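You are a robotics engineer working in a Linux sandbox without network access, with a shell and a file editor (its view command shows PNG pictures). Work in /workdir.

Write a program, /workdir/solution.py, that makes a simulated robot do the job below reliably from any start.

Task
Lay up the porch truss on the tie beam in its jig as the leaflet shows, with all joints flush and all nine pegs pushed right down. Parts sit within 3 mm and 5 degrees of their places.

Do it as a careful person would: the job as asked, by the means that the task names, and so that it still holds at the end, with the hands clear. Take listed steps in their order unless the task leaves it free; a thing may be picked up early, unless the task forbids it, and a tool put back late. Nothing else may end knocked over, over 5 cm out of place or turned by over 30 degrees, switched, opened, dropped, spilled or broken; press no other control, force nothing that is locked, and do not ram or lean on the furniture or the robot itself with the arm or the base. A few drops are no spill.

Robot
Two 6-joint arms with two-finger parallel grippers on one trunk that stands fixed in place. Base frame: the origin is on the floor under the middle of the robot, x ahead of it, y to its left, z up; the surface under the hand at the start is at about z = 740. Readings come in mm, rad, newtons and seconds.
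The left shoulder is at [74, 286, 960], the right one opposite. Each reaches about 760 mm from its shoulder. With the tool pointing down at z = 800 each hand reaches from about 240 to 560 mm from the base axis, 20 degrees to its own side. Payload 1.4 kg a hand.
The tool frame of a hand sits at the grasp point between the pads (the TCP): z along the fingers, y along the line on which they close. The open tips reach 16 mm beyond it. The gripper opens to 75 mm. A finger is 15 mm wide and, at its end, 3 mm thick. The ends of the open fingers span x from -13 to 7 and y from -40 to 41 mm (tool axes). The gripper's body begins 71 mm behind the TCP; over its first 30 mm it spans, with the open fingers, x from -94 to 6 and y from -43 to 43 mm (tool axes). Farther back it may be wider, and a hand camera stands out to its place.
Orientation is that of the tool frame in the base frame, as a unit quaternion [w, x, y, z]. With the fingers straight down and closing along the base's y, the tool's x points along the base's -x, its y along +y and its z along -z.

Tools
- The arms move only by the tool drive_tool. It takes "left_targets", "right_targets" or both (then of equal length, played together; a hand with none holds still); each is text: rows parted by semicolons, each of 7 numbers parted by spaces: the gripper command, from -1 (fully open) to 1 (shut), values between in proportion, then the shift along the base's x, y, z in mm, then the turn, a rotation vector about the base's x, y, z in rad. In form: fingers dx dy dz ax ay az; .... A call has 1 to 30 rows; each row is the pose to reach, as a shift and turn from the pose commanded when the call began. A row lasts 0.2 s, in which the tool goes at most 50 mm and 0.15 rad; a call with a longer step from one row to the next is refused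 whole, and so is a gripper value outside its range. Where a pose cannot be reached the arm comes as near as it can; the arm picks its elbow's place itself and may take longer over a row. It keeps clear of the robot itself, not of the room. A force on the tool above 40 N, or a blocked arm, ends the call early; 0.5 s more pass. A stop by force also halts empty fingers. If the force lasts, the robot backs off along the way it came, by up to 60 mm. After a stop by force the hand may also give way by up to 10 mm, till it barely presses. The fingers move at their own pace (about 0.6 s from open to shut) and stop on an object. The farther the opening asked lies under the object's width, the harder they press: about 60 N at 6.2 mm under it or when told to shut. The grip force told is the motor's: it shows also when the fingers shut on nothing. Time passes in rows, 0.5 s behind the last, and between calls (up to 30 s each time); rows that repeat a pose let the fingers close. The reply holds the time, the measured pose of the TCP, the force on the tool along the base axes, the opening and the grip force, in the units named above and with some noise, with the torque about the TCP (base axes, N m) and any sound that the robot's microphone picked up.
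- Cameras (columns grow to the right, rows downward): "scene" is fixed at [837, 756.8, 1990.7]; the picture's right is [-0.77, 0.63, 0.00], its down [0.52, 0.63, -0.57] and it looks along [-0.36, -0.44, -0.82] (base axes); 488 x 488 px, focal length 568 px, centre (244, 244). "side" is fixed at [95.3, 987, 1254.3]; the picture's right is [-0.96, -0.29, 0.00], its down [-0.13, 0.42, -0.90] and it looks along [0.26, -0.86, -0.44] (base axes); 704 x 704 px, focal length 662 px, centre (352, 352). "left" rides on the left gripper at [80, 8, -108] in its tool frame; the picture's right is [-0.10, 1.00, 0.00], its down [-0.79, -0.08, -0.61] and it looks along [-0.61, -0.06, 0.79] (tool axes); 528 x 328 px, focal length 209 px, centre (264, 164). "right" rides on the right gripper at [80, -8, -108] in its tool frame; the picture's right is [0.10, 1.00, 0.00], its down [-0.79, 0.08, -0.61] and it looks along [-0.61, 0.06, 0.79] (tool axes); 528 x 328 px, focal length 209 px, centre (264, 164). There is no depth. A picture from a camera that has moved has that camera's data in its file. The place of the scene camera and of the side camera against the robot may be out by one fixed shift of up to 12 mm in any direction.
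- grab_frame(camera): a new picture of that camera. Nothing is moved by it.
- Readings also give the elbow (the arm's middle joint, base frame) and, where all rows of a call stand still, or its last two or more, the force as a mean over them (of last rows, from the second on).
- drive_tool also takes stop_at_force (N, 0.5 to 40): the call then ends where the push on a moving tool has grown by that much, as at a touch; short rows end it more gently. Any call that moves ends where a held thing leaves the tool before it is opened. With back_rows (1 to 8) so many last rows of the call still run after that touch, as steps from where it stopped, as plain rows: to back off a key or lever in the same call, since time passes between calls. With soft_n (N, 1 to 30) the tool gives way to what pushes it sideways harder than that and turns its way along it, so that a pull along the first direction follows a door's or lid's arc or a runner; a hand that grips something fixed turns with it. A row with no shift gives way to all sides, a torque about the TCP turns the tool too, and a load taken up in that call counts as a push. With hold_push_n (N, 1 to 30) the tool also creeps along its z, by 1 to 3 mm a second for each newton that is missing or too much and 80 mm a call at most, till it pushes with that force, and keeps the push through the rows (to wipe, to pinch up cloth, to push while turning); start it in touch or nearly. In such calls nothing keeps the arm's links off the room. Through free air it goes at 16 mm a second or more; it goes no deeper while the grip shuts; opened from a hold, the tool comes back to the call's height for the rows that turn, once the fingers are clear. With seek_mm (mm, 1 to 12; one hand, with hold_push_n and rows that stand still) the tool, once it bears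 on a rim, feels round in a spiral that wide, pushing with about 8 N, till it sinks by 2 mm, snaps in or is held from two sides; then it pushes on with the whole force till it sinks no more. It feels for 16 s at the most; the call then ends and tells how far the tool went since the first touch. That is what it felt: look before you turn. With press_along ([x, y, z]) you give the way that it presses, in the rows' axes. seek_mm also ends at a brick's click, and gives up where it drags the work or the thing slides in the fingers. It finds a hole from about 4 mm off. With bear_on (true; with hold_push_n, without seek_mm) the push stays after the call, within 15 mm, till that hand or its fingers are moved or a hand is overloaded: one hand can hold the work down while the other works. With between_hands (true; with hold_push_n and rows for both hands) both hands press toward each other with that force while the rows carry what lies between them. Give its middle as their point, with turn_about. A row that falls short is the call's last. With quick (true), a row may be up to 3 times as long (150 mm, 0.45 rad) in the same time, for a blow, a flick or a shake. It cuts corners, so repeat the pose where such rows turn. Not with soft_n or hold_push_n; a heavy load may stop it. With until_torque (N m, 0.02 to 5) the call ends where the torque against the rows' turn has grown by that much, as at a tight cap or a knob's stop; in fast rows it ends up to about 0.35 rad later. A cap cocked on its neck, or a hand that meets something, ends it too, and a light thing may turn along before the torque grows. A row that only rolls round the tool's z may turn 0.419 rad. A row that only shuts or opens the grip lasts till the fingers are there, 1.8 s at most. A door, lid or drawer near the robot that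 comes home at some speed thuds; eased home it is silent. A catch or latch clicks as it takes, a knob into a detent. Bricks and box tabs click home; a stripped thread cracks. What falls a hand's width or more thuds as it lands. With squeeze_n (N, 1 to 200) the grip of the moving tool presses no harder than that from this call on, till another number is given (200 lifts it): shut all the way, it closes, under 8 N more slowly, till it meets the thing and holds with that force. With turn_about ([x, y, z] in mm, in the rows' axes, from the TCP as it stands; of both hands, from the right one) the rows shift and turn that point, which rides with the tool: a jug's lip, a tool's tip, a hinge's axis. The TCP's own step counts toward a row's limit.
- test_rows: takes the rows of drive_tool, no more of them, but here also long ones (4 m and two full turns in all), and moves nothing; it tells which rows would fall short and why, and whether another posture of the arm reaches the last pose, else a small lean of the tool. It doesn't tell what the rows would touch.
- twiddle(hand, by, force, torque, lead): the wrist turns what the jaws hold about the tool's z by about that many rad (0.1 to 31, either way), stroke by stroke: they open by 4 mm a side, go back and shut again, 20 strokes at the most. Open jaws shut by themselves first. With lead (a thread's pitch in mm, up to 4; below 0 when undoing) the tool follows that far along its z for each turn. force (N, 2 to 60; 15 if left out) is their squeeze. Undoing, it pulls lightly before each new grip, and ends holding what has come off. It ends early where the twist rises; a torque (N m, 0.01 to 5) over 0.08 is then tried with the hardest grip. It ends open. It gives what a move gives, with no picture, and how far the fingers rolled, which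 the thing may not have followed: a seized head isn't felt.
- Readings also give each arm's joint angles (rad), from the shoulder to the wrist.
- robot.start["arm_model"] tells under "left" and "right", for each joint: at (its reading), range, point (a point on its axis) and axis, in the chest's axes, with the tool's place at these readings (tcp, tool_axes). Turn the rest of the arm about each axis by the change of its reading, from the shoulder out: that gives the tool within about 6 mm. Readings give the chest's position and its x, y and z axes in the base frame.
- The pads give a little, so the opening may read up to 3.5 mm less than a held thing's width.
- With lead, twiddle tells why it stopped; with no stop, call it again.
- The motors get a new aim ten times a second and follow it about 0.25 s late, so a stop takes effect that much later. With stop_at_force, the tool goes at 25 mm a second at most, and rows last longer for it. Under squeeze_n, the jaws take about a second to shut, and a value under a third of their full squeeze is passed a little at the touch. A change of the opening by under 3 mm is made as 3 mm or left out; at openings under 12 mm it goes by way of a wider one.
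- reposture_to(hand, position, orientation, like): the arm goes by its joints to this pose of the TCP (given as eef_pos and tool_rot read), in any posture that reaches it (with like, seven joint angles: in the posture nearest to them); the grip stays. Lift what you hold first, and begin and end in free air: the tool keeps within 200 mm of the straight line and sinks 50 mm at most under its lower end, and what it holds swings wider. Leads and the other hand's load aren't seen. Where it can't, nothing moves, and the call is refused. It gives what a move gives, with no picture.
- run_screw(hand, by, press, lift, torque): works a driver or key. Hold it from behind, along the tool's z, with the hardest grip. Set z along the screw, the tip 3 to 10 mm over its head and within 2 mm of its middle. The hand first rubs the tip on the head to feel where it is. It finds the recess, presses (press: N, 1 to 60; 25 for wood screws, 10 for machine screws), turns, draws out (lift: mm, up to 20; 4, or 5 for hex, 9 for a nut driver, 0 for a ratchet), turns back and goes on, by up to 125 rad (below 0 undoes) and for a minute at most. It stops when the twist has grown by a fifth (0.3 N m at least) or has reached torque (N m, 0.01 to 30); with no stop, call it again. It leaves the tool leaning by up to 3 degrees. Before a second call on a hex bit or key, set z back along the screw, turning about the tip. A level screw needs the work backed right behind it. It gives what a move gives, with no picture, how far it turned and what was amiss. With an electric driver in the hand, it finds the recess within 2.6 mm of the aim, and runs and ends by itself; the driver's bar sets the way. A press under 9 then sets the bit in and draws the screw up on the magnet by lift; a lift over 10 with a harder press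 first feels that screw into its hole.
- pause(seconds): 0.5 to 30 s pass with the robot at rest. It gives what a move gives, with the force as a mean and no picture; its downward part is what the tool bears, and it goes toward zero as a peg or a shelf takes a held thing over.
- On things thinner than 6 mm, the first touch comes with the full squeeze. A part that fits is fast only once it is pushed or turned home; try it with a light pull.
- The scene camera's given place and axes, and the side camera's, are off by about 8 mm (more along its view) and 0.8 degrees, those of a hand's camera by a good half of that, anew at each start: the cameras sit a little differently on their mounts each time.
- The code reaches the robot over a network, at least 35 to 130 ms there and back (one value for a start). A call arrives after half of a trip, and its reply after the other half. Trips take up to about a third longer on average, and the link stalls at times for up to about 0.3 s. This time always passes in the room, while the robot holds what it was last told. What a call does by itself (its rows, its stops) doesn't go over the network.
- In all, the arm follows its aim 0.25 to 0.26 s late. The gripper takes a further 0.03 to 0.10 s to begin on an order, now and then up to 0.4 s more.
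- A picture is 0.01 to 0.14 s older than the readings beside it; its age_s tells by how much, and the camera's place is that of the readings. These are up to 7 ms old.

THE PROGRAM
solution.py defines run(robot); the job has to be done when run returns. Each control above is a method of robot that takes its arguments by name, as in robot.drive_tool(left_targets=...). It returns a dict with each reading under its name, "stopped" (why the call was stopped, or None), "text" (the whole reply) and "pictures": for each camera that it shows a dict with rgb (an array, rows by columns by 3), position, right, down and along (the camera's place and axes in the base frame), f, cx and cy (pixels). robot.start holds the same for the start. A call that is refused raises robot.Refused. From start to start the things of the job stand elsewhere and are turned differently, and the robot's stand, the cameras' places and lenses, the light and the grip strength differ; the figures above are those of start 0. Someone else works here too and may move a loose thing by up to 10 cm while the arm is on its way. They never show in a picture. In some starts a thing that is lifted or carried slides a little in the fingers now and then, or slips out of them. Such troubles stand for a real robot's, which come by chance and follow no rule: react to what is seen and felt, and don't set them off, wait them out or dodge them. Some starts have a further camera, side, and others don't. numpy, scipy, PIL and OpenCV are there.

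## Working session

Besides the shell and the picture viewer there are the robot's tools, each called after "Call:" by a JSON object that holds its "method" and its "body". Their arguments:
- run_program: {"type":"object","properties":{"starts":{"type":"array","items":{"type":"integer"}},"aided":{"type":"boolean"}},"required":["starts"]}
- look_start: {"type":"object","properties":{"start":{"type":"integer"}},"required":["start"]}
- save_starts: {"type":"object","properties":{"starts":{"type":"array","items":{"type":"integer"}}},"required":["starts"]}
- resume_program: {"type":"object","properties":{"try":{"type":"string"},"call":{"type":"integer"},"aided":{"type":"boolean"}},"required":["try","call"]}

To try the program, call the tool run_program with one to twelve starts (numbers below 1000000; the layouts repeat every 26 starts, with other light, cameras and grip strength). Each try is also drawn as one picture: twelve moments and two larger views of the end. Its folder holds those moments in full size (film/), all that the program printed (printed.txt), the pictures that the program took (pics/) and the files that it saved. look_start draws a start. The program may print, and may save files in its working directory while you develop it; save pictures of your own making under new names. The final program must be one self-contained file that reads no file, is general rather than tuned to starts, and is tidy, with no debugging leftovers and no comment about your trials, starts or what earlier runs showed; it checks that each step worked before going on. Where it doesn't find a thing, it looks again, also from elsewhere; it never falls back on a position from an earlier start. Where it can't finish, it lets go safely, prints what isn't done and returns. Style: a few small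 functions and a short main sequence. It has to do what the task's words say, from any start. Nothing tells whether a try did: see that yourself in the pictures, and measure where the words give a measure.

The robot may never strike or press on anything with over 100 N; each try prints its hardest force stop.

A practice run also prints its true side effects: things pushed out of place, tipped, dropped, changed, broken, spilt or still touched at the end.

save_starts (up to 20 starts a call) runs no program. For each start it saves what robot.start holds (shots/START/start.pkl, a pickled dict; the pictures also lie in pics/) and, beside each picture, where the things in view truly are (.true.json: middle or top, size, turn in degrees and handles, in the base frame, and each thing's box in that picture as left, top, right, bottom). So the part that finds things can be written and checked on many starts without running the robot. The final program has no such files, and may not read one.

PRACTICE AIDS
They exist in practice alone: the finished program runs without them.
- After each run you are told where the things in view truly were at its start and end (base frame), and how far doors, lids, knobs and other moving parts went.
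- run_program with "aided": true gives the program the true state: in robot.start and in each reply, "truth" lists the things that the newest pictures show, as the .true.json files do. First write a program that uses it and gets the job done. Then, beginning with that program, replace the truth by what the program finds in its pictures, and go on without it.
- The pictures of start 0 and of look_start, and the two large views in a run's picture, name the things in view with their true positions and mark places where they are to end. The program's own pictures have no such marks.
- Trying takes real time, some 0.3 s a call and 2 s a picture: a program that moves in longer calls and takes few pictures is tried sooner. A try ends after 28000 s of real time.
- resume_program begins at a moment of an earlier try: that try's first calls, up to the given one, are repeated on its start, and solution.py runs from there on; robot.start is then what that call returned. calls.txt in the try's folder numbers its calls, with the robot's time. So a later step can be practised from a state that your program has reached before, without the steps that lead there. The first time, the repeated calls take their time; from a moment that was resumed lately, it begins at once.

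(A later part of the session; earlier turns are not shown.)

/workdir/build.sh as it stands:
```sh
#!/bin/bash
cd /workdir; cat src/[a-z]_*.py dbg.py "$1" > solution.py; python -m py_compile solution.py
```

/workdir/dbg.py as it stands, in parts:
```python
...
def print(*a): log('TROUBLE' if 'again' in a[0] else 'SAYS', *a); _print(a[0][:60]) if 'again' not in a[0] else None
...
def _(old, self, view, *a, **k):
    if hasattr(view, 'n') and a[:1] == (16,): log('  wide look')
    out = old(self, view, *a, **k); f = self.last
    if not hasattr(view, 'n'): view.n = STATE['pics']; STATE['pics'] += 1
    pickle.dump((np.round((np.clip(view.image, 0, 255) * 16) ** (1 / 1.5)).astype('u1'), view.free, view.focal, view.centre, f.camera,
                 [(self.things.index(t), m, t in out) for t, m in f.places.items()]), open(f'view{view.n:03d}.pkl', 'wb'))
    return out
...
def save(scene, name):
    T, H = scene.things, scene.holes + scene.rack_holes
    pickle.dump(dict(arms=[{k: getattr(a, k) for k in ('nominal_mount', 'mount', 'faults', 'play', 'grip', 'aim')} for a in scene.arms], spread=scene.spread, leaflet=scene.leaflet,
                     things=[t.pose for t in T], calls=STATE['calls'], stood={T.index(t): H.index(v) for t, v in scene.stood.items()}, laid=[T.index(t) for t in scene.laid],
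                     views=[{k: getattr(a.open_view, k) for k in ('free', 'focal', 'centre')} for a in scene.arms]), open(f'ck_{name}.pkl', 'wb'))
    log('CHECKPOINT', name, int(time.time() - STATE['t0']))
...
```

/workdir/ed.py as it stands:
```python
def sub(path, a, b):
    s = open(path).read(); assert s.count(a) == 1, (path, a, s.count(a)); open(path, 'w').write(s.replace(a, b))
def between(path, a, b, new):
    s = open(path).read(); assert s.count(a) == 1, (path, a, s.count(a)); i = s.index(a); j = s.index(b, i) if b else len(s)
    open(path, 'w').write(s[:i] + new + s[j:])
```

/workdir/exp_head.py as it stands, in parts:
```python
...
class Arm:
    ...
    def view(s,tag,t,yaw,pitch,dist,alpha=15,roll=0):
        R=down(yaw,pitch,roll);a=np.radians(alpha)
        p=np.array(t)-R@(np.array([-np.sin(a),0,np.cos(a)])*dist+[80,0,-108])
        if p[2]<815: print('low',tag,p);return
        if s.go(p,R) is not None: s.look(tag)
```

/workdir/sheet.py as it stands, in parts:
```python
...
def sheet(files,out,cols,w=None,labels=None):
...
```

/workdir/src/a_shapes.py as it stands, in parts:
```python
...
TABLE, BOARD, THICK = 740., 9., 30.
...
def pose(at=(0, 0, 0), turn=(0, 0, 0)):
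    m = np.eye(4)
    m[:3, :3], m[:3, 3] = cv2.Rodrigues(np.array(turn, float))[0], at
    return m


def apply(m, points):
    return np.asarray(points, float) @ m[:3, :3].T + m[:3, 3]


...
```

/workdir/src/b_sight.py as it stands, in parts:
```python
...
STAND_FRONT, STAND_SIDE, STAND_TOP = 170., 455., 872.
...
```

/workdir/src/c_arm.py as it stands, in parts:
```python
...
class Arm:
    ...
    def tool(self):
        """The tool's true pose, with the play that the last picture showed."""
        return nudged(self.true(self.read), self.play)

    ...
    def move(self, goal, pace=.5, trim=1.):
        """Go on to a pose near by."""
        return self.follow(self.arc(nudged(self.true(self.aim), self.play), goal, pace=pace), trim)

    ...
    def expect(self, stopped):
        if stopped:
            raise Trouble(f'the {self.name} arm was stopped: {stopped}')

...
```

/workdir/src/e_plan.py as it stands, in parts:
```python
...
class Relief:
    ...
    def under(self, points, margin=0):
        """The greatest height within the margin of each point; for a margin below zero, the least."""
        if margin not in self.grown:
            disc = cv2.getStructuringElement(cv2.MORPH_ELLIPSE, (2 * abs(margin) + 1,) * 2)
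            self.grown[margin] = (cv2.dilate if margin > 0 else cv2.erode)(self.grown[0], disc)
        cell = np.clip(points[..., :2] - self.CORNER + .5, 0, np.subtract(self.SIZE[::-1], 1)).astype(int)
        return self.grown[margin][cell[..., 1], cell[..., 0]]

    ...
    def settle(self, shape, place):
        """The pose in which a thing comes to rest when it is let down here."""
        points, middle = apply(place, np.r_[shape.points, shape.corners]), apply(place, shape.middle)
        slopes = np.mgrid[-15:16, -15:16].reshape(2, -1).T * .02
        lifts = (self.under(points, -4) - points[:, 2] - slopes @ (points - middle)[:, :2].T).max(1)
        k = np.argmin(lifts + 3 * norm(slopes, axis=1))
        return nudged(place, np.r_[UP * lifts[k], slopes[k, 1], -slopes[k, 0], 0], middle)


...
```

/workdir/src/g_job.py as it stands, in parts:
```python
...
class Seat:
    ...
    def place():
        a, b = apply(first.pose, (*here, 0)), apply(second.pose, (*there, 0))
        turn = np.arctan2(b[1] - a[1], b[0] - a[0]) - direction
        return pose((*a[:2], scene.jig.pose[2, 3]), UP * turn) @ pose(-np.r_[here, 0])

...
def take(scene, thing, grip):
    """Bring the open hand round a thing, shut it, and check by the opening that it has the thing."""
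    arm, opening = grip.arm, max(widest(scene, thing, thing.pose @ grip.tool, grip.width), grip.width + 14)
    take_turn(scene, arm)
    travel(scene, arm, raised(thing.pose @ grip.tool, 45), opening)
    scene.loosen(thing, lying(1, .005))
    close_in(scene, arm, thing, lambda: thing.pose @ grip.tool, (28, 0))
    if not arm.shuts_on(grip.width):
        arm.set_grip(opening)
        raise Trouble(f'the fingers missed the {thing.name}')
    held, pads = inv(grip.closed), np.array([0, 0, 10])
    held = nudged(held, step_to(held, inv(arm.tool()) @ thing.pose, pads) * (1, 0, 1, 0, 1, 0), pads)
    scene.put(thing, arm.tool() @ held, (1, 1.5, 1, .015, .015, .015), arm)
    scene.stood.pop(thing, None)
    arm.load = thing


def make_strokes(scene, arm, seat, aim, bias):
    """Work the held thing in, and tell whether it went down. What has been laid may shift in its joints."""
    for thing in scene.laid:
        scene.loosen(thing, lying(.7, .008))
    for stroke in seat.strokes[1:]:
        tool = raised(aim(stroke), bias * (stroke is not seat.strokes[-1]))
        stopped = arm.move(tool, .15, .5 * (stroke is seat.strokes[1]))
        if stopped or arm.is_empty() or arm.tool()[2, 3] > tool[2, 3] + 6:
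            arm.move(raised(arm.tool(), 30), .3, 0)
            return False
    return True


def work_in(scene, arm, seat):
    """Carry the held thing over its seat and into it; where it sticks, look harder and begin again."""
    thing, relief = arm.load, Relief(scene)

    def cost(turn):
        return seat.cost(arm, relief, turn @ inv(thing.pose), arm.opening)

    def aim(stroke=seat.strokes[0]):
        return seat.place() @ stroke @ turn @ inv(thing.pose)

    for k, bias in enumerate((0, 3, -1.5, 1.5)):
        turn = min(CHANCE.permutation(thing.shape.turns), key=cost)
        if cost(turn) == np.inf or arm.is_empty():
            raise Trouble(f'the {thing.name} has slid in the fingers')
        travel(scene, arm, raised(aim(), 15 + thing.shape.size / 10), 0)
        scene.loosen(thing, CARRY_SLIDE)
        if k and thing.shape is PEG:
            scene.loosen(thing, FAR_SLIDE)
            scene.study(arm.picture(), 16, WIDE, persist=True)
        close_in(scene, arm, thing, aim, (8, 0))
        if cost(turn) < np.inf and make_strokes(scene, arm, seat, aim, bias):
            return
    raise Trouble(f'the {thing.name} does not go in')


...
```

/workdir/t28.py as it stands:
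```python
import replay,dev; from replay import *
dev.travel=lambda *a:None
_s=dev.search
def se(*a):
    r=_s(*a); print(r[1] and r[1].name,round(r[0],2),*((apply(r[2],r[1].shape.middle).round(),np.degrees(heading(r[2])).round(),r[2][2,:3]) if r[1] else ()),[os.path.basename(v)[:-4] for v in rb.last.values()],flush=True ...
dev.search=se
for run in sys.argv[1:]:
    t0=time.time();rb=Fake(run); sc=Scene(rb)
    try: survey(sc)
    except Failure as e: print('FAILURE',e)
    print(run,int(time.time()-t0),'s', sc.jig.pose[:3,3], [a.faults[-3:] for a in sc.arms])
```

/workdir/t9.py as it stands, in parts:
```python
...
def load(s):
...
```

```bash
cd /workdir && python - <<'E'
import json,numpy as np
d=json.load(open('runs/028_start109/pics/000_side.json'));p=np.array(d['position']);print(p)
ray=lambda u,v:np.array(d['along'])+np.array(d['right'])*(u-d['cx'])/d['f']+np.array(d['down'])*(v-d['cy'])/d['f']
def pr(x): x=np.array(x)-p; z=x@d['along']; return np.round([d['cx']+d['f']*(x@d['right'])/z,d['cy']+d['f']*(x@d['down'])/z])
print('strut top',pr((234,-471,770)),pr((553,-405,770)))
for z in (860,870,880,890):
    o=[]
    for top,bot in (((525.5,414.5),459),((410,478),528),((27,340),373)):
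        r=ray(*top);q=p+r*(z-p[2])/r[2]; r=ray(top[0],bot); zb=p[2]+r[2]*np.hypot(*(q-p)[:2])/np.hypot(*r[:2]); o.append((q[:2].round().tolist(),round(zb)))
    print(z,o,'bases',pr((60,-300,z)),pr((60,300,z)))
E
python - <<'E'
from PIL import Image
Image.open('/workdir/runs/028_start109/pics/000_side.png').crop((340,340,700,560)).resize((1080,660),Image.BICUBIC).point(lambda v:255*(v/255)**.6).save('/workdir/v/a.png')
E
```

```text
[-665.8 -893.9 1207.1]
strut top [568. 477.] [621. 407.]
860 [([188.0, -426.0], 798), ([-67.0, -435.0], 801), ([-69.0, 433.0], 799)] bases [388. 417.] [131. 339.]
870 [([164.0, -440.0], 809), ([-85.0, -448.0], 813), ([-86.0, 394.0], 811)] bases [389. 410.] [131. 334.]
880 [([139.0, -453.0], 821), ([-102.0, -461.0], 825), ([-103.0, 356.0], 822)] bases [389. 403.] [130. 328.]
890 [([114.0, -467.0], 833), ([-119.0, -475.0], 836), ([-120.0, 318.0], 834)] bases [389. 395.] [130. 323.]
```

```bash
cd /workdir && python - <<'E'
from ed import *
sub('src/e_plan.py','''        """The pose in which a thing comes to rest when it is let down here."""
        points, middle = apply(place, np.r_[shape.points, shape.corners]), apply(place, shape.middle)
        slopes = np.mgrid[-15:16, -15:16].reshape(2, -1).T * .02
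        lifts = (self.under(points, -4) - points[:, 2] - slopes @ (points - middle)[:, :2].T).max(1)
''','''        """The pose in which a thing comes to rest here. The table goes on under the robot's stand."""
        points, middle = apply(place, np.r_[shape.points, shape.corners]), apply(place, shape.middle)
        slopes, floor = np.mgrid[-15:16, -15:16].reshape(2, -1).T * .02, self.under(points, -4)
        floor[floor == STAND_TOP] = TABLE
        lifts = (floor - points[:, 2] - slopes @ (points - middle)[:, :2].T).max(1)
''')
sub('src/g_job.py','''def make_strokes(''','''def draw_out(arm):
    """Where the load reaches under the robot's stand, draw it out before it is lifted any higher."""
    start, points = arm.tool(), apply(arm.load.place(), arm.load.shape.points)
    out = STAND_FRONT + 16 - points[abs(points[:, 1]) < STAND_SIDE + 10, 0].min(initial=np.inf)
    if out > 0:
        for shift in ((0, 0, 24), (out, 0, 28)):
            arm.expect(arm.move(pose(shift) @ start, .3, 0))


def make_strokes(''')
sub('src/g_job.py','''    arm.load = thing

''','''    arm.load = thing
    draw_out(arm)

''')
E
(timeout 500 python t28.py runs/028_start109 runs/028_start104 > /tmp/a.txt 2>&1 &) ; timeout 500 python t28.py runs/028_start110 runs/028_start108 > /tmp/b.txt 2>&1; sleep 20; head -50 /tmp/a.txt | cut -c1-110; head -50 /tmp/b.txt | cut -c1-110
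```

```text
king post 0.84 [323. 525. 755.] -172.0 [ 0. -0.  1.] ['029_left', '058_right']
right rafter 0.88 [ 411. -169.  755.] 7.0 [ 0. -0.  1.] ['029_left', '058_right']
left rafter 0.75 [433. 306. 755.] -2.0 [-0.  0.  1.] ['029_left', '058_right']
peg rack 0.84 [ 505. -193.  756.] -157.0 [ 0. -0.  1.] ['029_left', '058_right']
left strut 0.89 [ 535. -414.  755.] 97.0 [-0. -0.  1.] ['029_left', '058_right']
left strut 0.92 [ 538. -410.  755.] 98.0 [0. 0. 1.] ['029_left', '067_right']
right strut 0.88 [ 221. -466.  755.] -151.0 [ 0. -0.  1.] ['029_left', '067_right']
right strut 0.83 [ 220. -466.  755.] -151.0 [0. 0. 1.] ['029_left', '074_right']
cleat 0.8 [421. 407. 755.] -13.0 [0. 0. 1.] ['029_left', '074_right']
cleat 0.78 [538. 374. 755.] -15.0 [ 0. -0.  1.] ['029_left', '074_right']
runs/028_start109 84 s [232.61  90.12 749.06] [array([-5.08,  1.06, -0.64]), array([ 5.95,  1.89, -0.45])]
king post 0.89 [380. 491. 755.] 13.0 [-0.  0.  1.] ['029_left', '059_right']
right rafter 0.86 [ 414. -175.  755.] 0.0 [0. 0. 1.] ['029_left', '059_right']
left rafter 0.85 [418. 259. 755.] -0.0 [-0.  0.  1.] ['029_left', '059_right']
peg rack 0.79 [ 495. -319.  756.] -108.0 [ 0. -0.  1.] ['029_left', '059_right']
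left strut 0.88 [ 252. -349.  755.] -43.0 [-0.  0.  1.] ['029_left', '059_right']
right strut 0.35 [ 222. -386.  755.] -134.0 [0. 0. 1.] ['029_left', '064_right']
right strut 0.87 [ 276. -538.  755.] 64.0 [-0.  0.  1.] ['029_left', '064_right']
right strut 0.71 [ 280. -537.  755.] 64.0 [-0. -0.  1.] ['029_left', '071_right']
left strut 0.88 [ 252. -349.  755.] -43.0 [-0.  0.  1.] ['029_left', '071_right']
left strut 0.75 [ 253. -345.  755.] -44.0 [0. 0. 1.] ['029_left', '101_right']
cleat 0.84 [523. 276. 755.] 33.0 [ 0. -0.  1.] ['029_left', '101_right']
cleat 0.79 [433. 326. 755.] -17.0 [0. 0. 1.] ['029_left', '101_right']
runs/028_start104 87 s [231.02  44.34 748.98] [array([-0.99,  5.42, -0.19]), array([ 5.02, -0.04, -0.37])]
king post 0.81 [456. 440. 755.] 3.0 [-0.  0.  1.] ['029_left', '060_right']
right rafter 0.84 [ 435. -273.  755.] -3.0 [ 0. -0.  1.] ['029_left', '060_right']
left rafter 0.79 [436. 175. 755.] 5.0 [-0.  0.  1.] ['029_left', '060_right']
peg rack 0.81 [ 449. -447.  756.] 156.0 [-0.  0.  1.] ['029_left', '060_right']
left strut 0.85 [ 246. -451.  755.] -55.0 [0. 0. 1.] ['029_left', '060_right']
left strut 0.77 [ 247. -451.  755.] -55.0 [-0. -0.  1.] ['029_left', '067_right']
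right strut 0.78 [ 393. -573.  755.] 51.0 [-0. -0.  1.] ['029_left', '067_right']
right strut 0.82 [ 395. -572.  755.] 50.0 [-0.  0.  1.] ['029_left', '075_right']
cleat 0.75 [474. 235. 755.] 9.0 [0. 0. 1.] ['029_left', '075_right']
cleat 0.73 [432. 359. 755.] -99.0 [-0.  0.  1.] ['029_left', '075_right']
runs/028_start110 89 s [238.52 -55.59 748.92] [array([-1.62, -1.38, -0.85]), array([1.15, 0.22, 0.45])]
king post 0.74 [408. 290. 755.] -1.0 [-0.  0.  1.] ['029_left', '060_right']
right rafter 0.86 [ 516. -315.  755.] -2.0 [ 0. -0.  1.] ['029_left', '060_right']
left rafter 0.72 [510. 103. 755.] -1.0 [0. 0. 1.] ['029_left', '060_right']
peg rack 0.85 [ 563. -466.  756.] 102.0 [-0.  0.  1.] ['029_left', '060_right']
left strut 0.89 [ 342. -646.  755.] 11.0 [ 0. -0.  1.] ['029_left', '060_right']
left strut 0.87 [ 341. -647.  755.] 11.0 [ 0. -0.  1.] ['029_left', '076_right']
right strut 0.84 [ 501. -578.  755.] -140.0 [-0.  0.  1.] ['029_left', '076_right']
right strut 0.86 [ 502. -579.  755.] -140.0 [-0.  0.  1.] ['029_left', '084_right']
cleat 0.69 [581. 196. 755.] -31.0 [ 0. -0.  1.] ['029_left', '084_right']
cleat 0.67 [579. 194. 755.] -30.0 [ 0. -0.  1.] ['067_left', '084_right']
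cleat 0.62 [462. 382. 755.] 153.0 [ 0. -0.  1.] ['067_left', '084_right']
cleat 0.2 [464. 330. 776.] 140.0 [0.04 0.41 0.91] ['093_left', '084_right']
cleat 0.35 [ 195. -654.  755.] -99.0 [ 0. -0.  1.] ['093_left', '084_right']
None 0 ['093_left', '127_right']
cleat 0.33 [ 652. -178.  776.] -50.0 [ 0.16 -0.33  0.93] ['093_left', '127_right']
cleat 0.16 [ 665. -195.  778.] 165.0 [ 0.31 -0.01  0.95] ['093_left', '134_right']
cleat 0.29 [227. 608. 755.] -100.0 [-0. -0.  1.] ['093_left', '134_right']
cleat 0.17 [261. 601. 755.] -168.0 [-0.  0.  1.] ['099_left', '134_right']
cleat 0.35 [ 495. -378.  755.] 137.0 [-0. -0.  1.] ['099_left', '138_right']
cleat 0.22 [ 533. -409.  781.] 176.0 [-0.1   0.29  0.95] ['099_left', '187_right']
cleat 0.34 [ 578. -424.  787.] -91.0 [-0.  0.  1.] ['099_left', '187_right']
cleat 0.25 [ 542. -406.  804.] 102.0 [-0.43 -0.17  0.89] ['099_left', '191_right']
cleat 0.38 [ 545. -426.  815.] 103.0 [-0.36 -0.2   0.91] ['099_left', '191_right']
cleat 0.35 [ 569. -434.  787.] 69.0 [ 0. -0.  1.] ['099_left', '198_right']
cleat 0.3 [ 526. -332.  755.] -50.0 [ 0. -0.  1.] ['099_left', '198_right']
cleat 0.08 [ 567. -367.  755.] 90.0 [-0.  0.  1.] ['099_left', '213_right']
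cleat 0.36 [ 495. -378.  755.] 138.0 [-0. -0.  1.] ['099_left', '217_right']
None 0 ['099_left', '225_right']
cleat 0.3 [ 526. -332.  755.] -50.0 [ 0. -0.  1.] ['099_left', '225_right']
None 0 ['099_left', '229_right']
cleat 0.29 [ 441. -327.  764.] 130.0 [0.53 0.02 0.85] ['099_left', '229_right']
cleat 0.11 [ 491. -369.  779.] 117.0 [0.38 0.09 0.92] ['099_left', '244_right']
cleat 0.26 [ 561. -366.  755.] 89.0 [0. 0. 1.] ['099_left', '244_right']
cleat 0.31 [ 600. -406.  813.] 157.0 [0.22 0.31 0.92] ['099_left', '248_right']
cleat 0.39 [576. 169. 776.] -31.0 [-0.11  0.21  0.97] ['102_left', '254_right']
cleat 0.33 [554. 203. 780.] 152.0 [-0.25 -0.16  0.96] ['106_left', '254_right']
cleat 0.34 [ 437. -236.  764.] 134.0 [-0. -0.  1.] ['106_left', '254_right']
cleat 0.28 [ 470. -205.  764.] -116.0 [-0. -0.  1.] ['106_left', '258_right']
cleat 0.26 [ 543. -132.  764.] 43.0 [0. 0. 1.] ['106_left', '258_right']
```

```bash
cd /workdir && cat sheet.py; python - <<'E'
import glob,json,os,numpy as np
fs=sorted(glob.glob('runs/028_start108/pics/*.json'))
o=[]
for f in fs:
    n=int(os.path.basename(f)[:3])
    if n>280: d=json.load(open(f)); o.append(f"{n}{os.path.basename(f)[4]}:{np.round(d['position']).astype(int).tolist()}".replace(' ',''))
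print(' '.join(o))
E
```

```text
import sys
from PIL import Image,ImageDraw
def sheet(files,out,cols,w=None,labels=None):
    ims=[Image.open(f).convert('RGB') if isinstance(f,str) else f for f in files]
    if w: ims=[i.resize((w,int(i.height*w/i.width)),Image.LANCZOS) for i in ims]
    W=max(i.width for i in ims);H=max(i.height for i in ims)
    S=Image.new('RGB',(W*cols,H*((len(ims)+cols-1)//cols)))
    for k,i in enumerate(ims):
        S.paste(i,(k%cols*W,k//cols*H))
        if labels: ImageDraw.Draw(S).text((k%cols*W+3,k//cols*H+3),str(labels[k]),fill=(255,255,0))
    S.save(out)
284l:[366,142,906] 286l:[366,139,896] 288l:[365,140,884] 296l:[386,119,939] 299l:[628,237,937] 301l:[632,243,922] 303l:[630,243,896] 308l:[260,62,928] 310l:[258,65,910] 312l:[258,66,901] 316l:[260,67,934] 323r:[243,-70,928] 325r:[244,-70,908] 327r:[245,-71,880] 331r:[370,-347,920] 333r:[369,-350,907] 335r:[370,-350,898] 344r:[390,-326,947] 346r:[483,-499,911] 348r:[485,-502,894] 350r:[484,-501,864] 356r:[284,4,922] 358r:[284,7,907] 360r:[285,6,899] 365r:[485,-496,919] 367r:[484,-498,905] 369r:[481,-500,894] 375r:[480,-498,900] 377r:[486,-501,916] 379r:[484,-500,893] 381r:[486,-500,868] 387r:[241,31,929] 389r:[244,33,912] 391r:[246,32,903] 397r:[248,32,906] 400r:[479,-462,912] 402r:[477,-464,894] 404r:[477,-465,866] 410r:[344,-27,923] 412r:[346,-23,914] 414r:[345,-22,902] 420r:[346,-21,906] 422r:[449,-504,912] 424r:[448,-510,895] 426r:[450,-510,866] 432r:[278,-53,926] 434r:[278,-47,912] 436r:[277,-48,902] 442r:[276,-48,904] 444r:[489,-380,928] 446r:[488,-386,909] 448r:[452,-408,924] 450r:[562,-331,926] 453r:[471,-426,909] 455r:[471,-428,894] 457r:[471,-430,868] 461r:[430,-149,924] 463r:[432,-148,911] 465r:[430,-147,898] 471r:[431,-146,903] 473r:[464,-429,931] 475r:[462,-428,913] 477r:[462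,-429,883] 482r:[244,-32,946] 485r:[248,-29,928] 487r:[248,-29,919] 493r:[246,-30,920] 496r:[578,-459,972] 498r:[576,-462,952] 500r:[579,-464,929] 505r:[351,-85,986] 507r:[348,-84,968] 509r:[346,-82,958] 515r:[348,-83,963] 518r:[447,-435,932] 520r:[447,-438,912] 522r:[447,-440,881] 526r:[444,-175,936] 528r:[445,-173,927] 530r:[444,-172,915] 536r:[448,-172,920] 538r:[535,-534,974] 540r:[538,-536,955] 542r:[536,-538,924] 547r:[440,-146,981] 549r:[440,-141,966] 551r:[440,-140,958] 558r:[442,-139,961] 560r:[550,-360,962] 562r:[548,-362,944] 564r:[550,-362,912] 568r:[358,-269,971] 570r:[358,-266,955] 572r:[357,-266,948] 578r:[358,-266,956]
```

```bash
cd /workdir && python - <<'E'
from sheet import *
ns=[350,356,358,360,365,369,375,444,446]
ims=[Image.open(f'runs/028_start108/pics/{n}_right.png').crop((154,60,374,225)).resize((440,330),Image.BICUBIC).point(lambda v:255*(v/255)**.7) for n in ns]
sheet(ims,'v/a.png',3,labels=ns)
E
```

```text
(no output)
```

View /workdir/v/a.png

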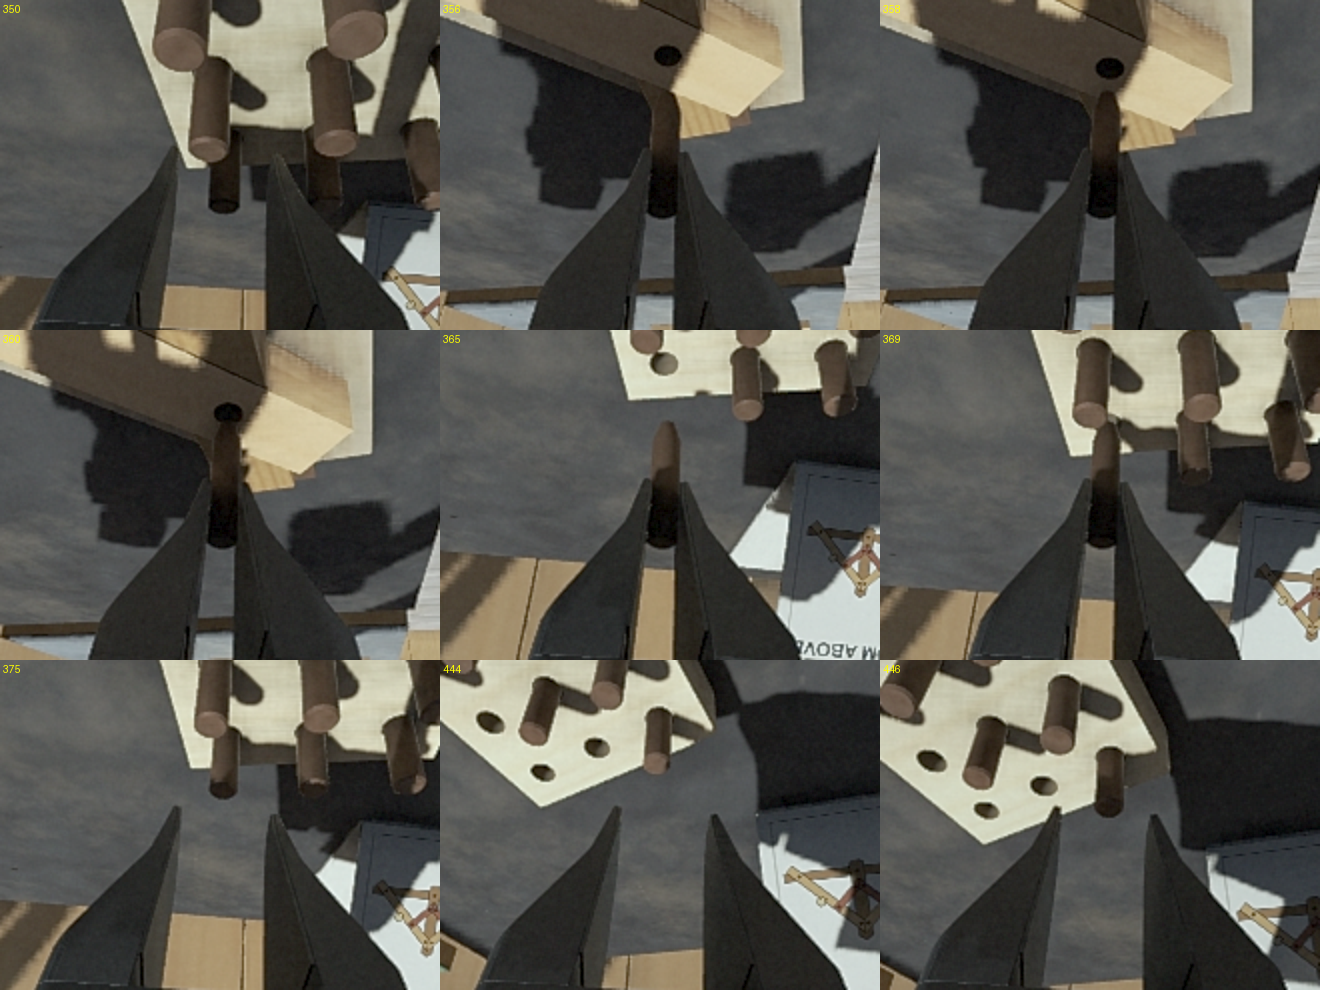

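```bash
cd /workdir && cat vw.py t21.py | cut -c1-220; python - <<'E'
from ed import *
sub('src/g_job.py',"has slid in the fingers","cannot be put in as it is held")
sub('dbg.py',"""pickle.dump((np.round((np.clip(view.image, 0, 255) * 16) ** (1 / 1.5)).astype('u1'), view.free,""","""pickle.dump((cv2.imencode('.jpg', np.round((np.clip(view.image, 0, 255) * 16) ** (1 / 1.5)).astype('u1'), [1, 96])[1], cv2.imencode('.png', view.free)[1],""")
E
```

```text
"usage: vw.py run n1 n2 ... [-c cols] [-z zoom] [-crop]"
from dev import *
import argparse
p=argparse.ArgumentParser();p.add_argument('run');p.add_argument('n',type=int,nargs='+');p.add_argument('-c',type=int,default=2);p.add_argument('-z',type=int,default=2);p.add_argument('-w',type=int,default=800);p.add_arg
rb=Rb();rb.start=pickle.load(open('/workdir/shots/0/start.pkl','rb'));sc=new_scene(rb);ims=[]
for n in a.n:
    im,free,f,c,cam,pl=pickle.load(open(f'{a.run}/view{n:03d}.pkl','rb'))
    v=View.__new__(View);v.image=im.astype('f')**1.5/16;v.free,v.focal,v.centre=free,f,c
    places={sc.things[i]:m for i,m,ok in pl if sc.things[i].shape}
    ims.append(overlay(v,cam,{} if a.raw else places,a.z).crop([k*a.z for k in a.box]))
sheet(ims,'/workdir/v/a.png',a.c,w=a.w,labels=a.n)
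from dev import *
import dev
def load(run,ns):
    rb=Rb();rb.start=pickle.load(open('/workdir/shots/0/start.pkl','rb'));sc=new_scene(rb);vs=[]
    sc.spread[:34,:34]*=1e-3; sc.leaflet=pose((900,0,740))
    for n in ns:
        im,free,f,c,cam,pl=pickle.load(open(f'{run}/view{n:03d}.pkl','rb'))
        v=View.__new__(View);v.image=im.astype('f')**1.5/16;v.free,v.focal,v.centre,v.camera=free,f,c,cam
        v.arm=sc.arms[0 if cam[1,3]>0 else 1]; v.read=cam@inv(v.arm.mount); vs.append(v)
        for i,m,ok in pl:
            if sc.things[i] is not sc.probe: sc.put(sc.things[i],m,lying(.3,.002))
    return sc,vs
if __name__=='__main__':
    sc,vs=load('runs/021_start60',[32,33]); c=np.array([535,180]); thing=sc.cleats[1] if sc.cleats[1].pose is None else sc.cleats[0]
    m=Mosaic(vs,770,c-50,c+50); ims=[]
    for place in m.places(CLEAT,Relief(sc).under(m.grid,4)<751):
        place=raised(place,740); sup=[sc.check([v],CLEAT,place,rough(thing)) for v in vs]
        print(apply(place,CLEAT.middle), np.degrees(heading(place)).round(), [(round(s,2),round(f.score),apply(f.places[sc.probe],CLEAT.middle)[:2],np.degrees(heading(f.places[sc.probe])).round()) for s,f in sup])
    a=abs(m.field[...,0]+1j*m.field[...,1]); Image.fromarray((a/a.max()*255).astype('u1')).resize((400,400)).save('v/a.png')
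```

```bash
cd /workdir && sed -i "s/^\( *\)v=View.__new__(View);v.image=im/\1if im.ndim<3: im,free=cv2.imdecode(im,1),cv2.imdecode(free,0)\n&/" vw.py t21.py && rm -f runs/024_start*/view*.pkl runs/025_start[01]/view*.pkl && for s in 105 106 107 116 117 119 121 123; do rm -rf runs/028_start$s/pics runs/028_start$s/film; done; du -sh . ; ./build.sh x4.py; cp -r src old/src_029; timeout 500 python t19.py 5 6 0
```

```text
1.1G	.
5 (235, 40) relays 5  42s
6 (235, -60) relays 3  32s
0 (235, 40) relays 3  32s
```

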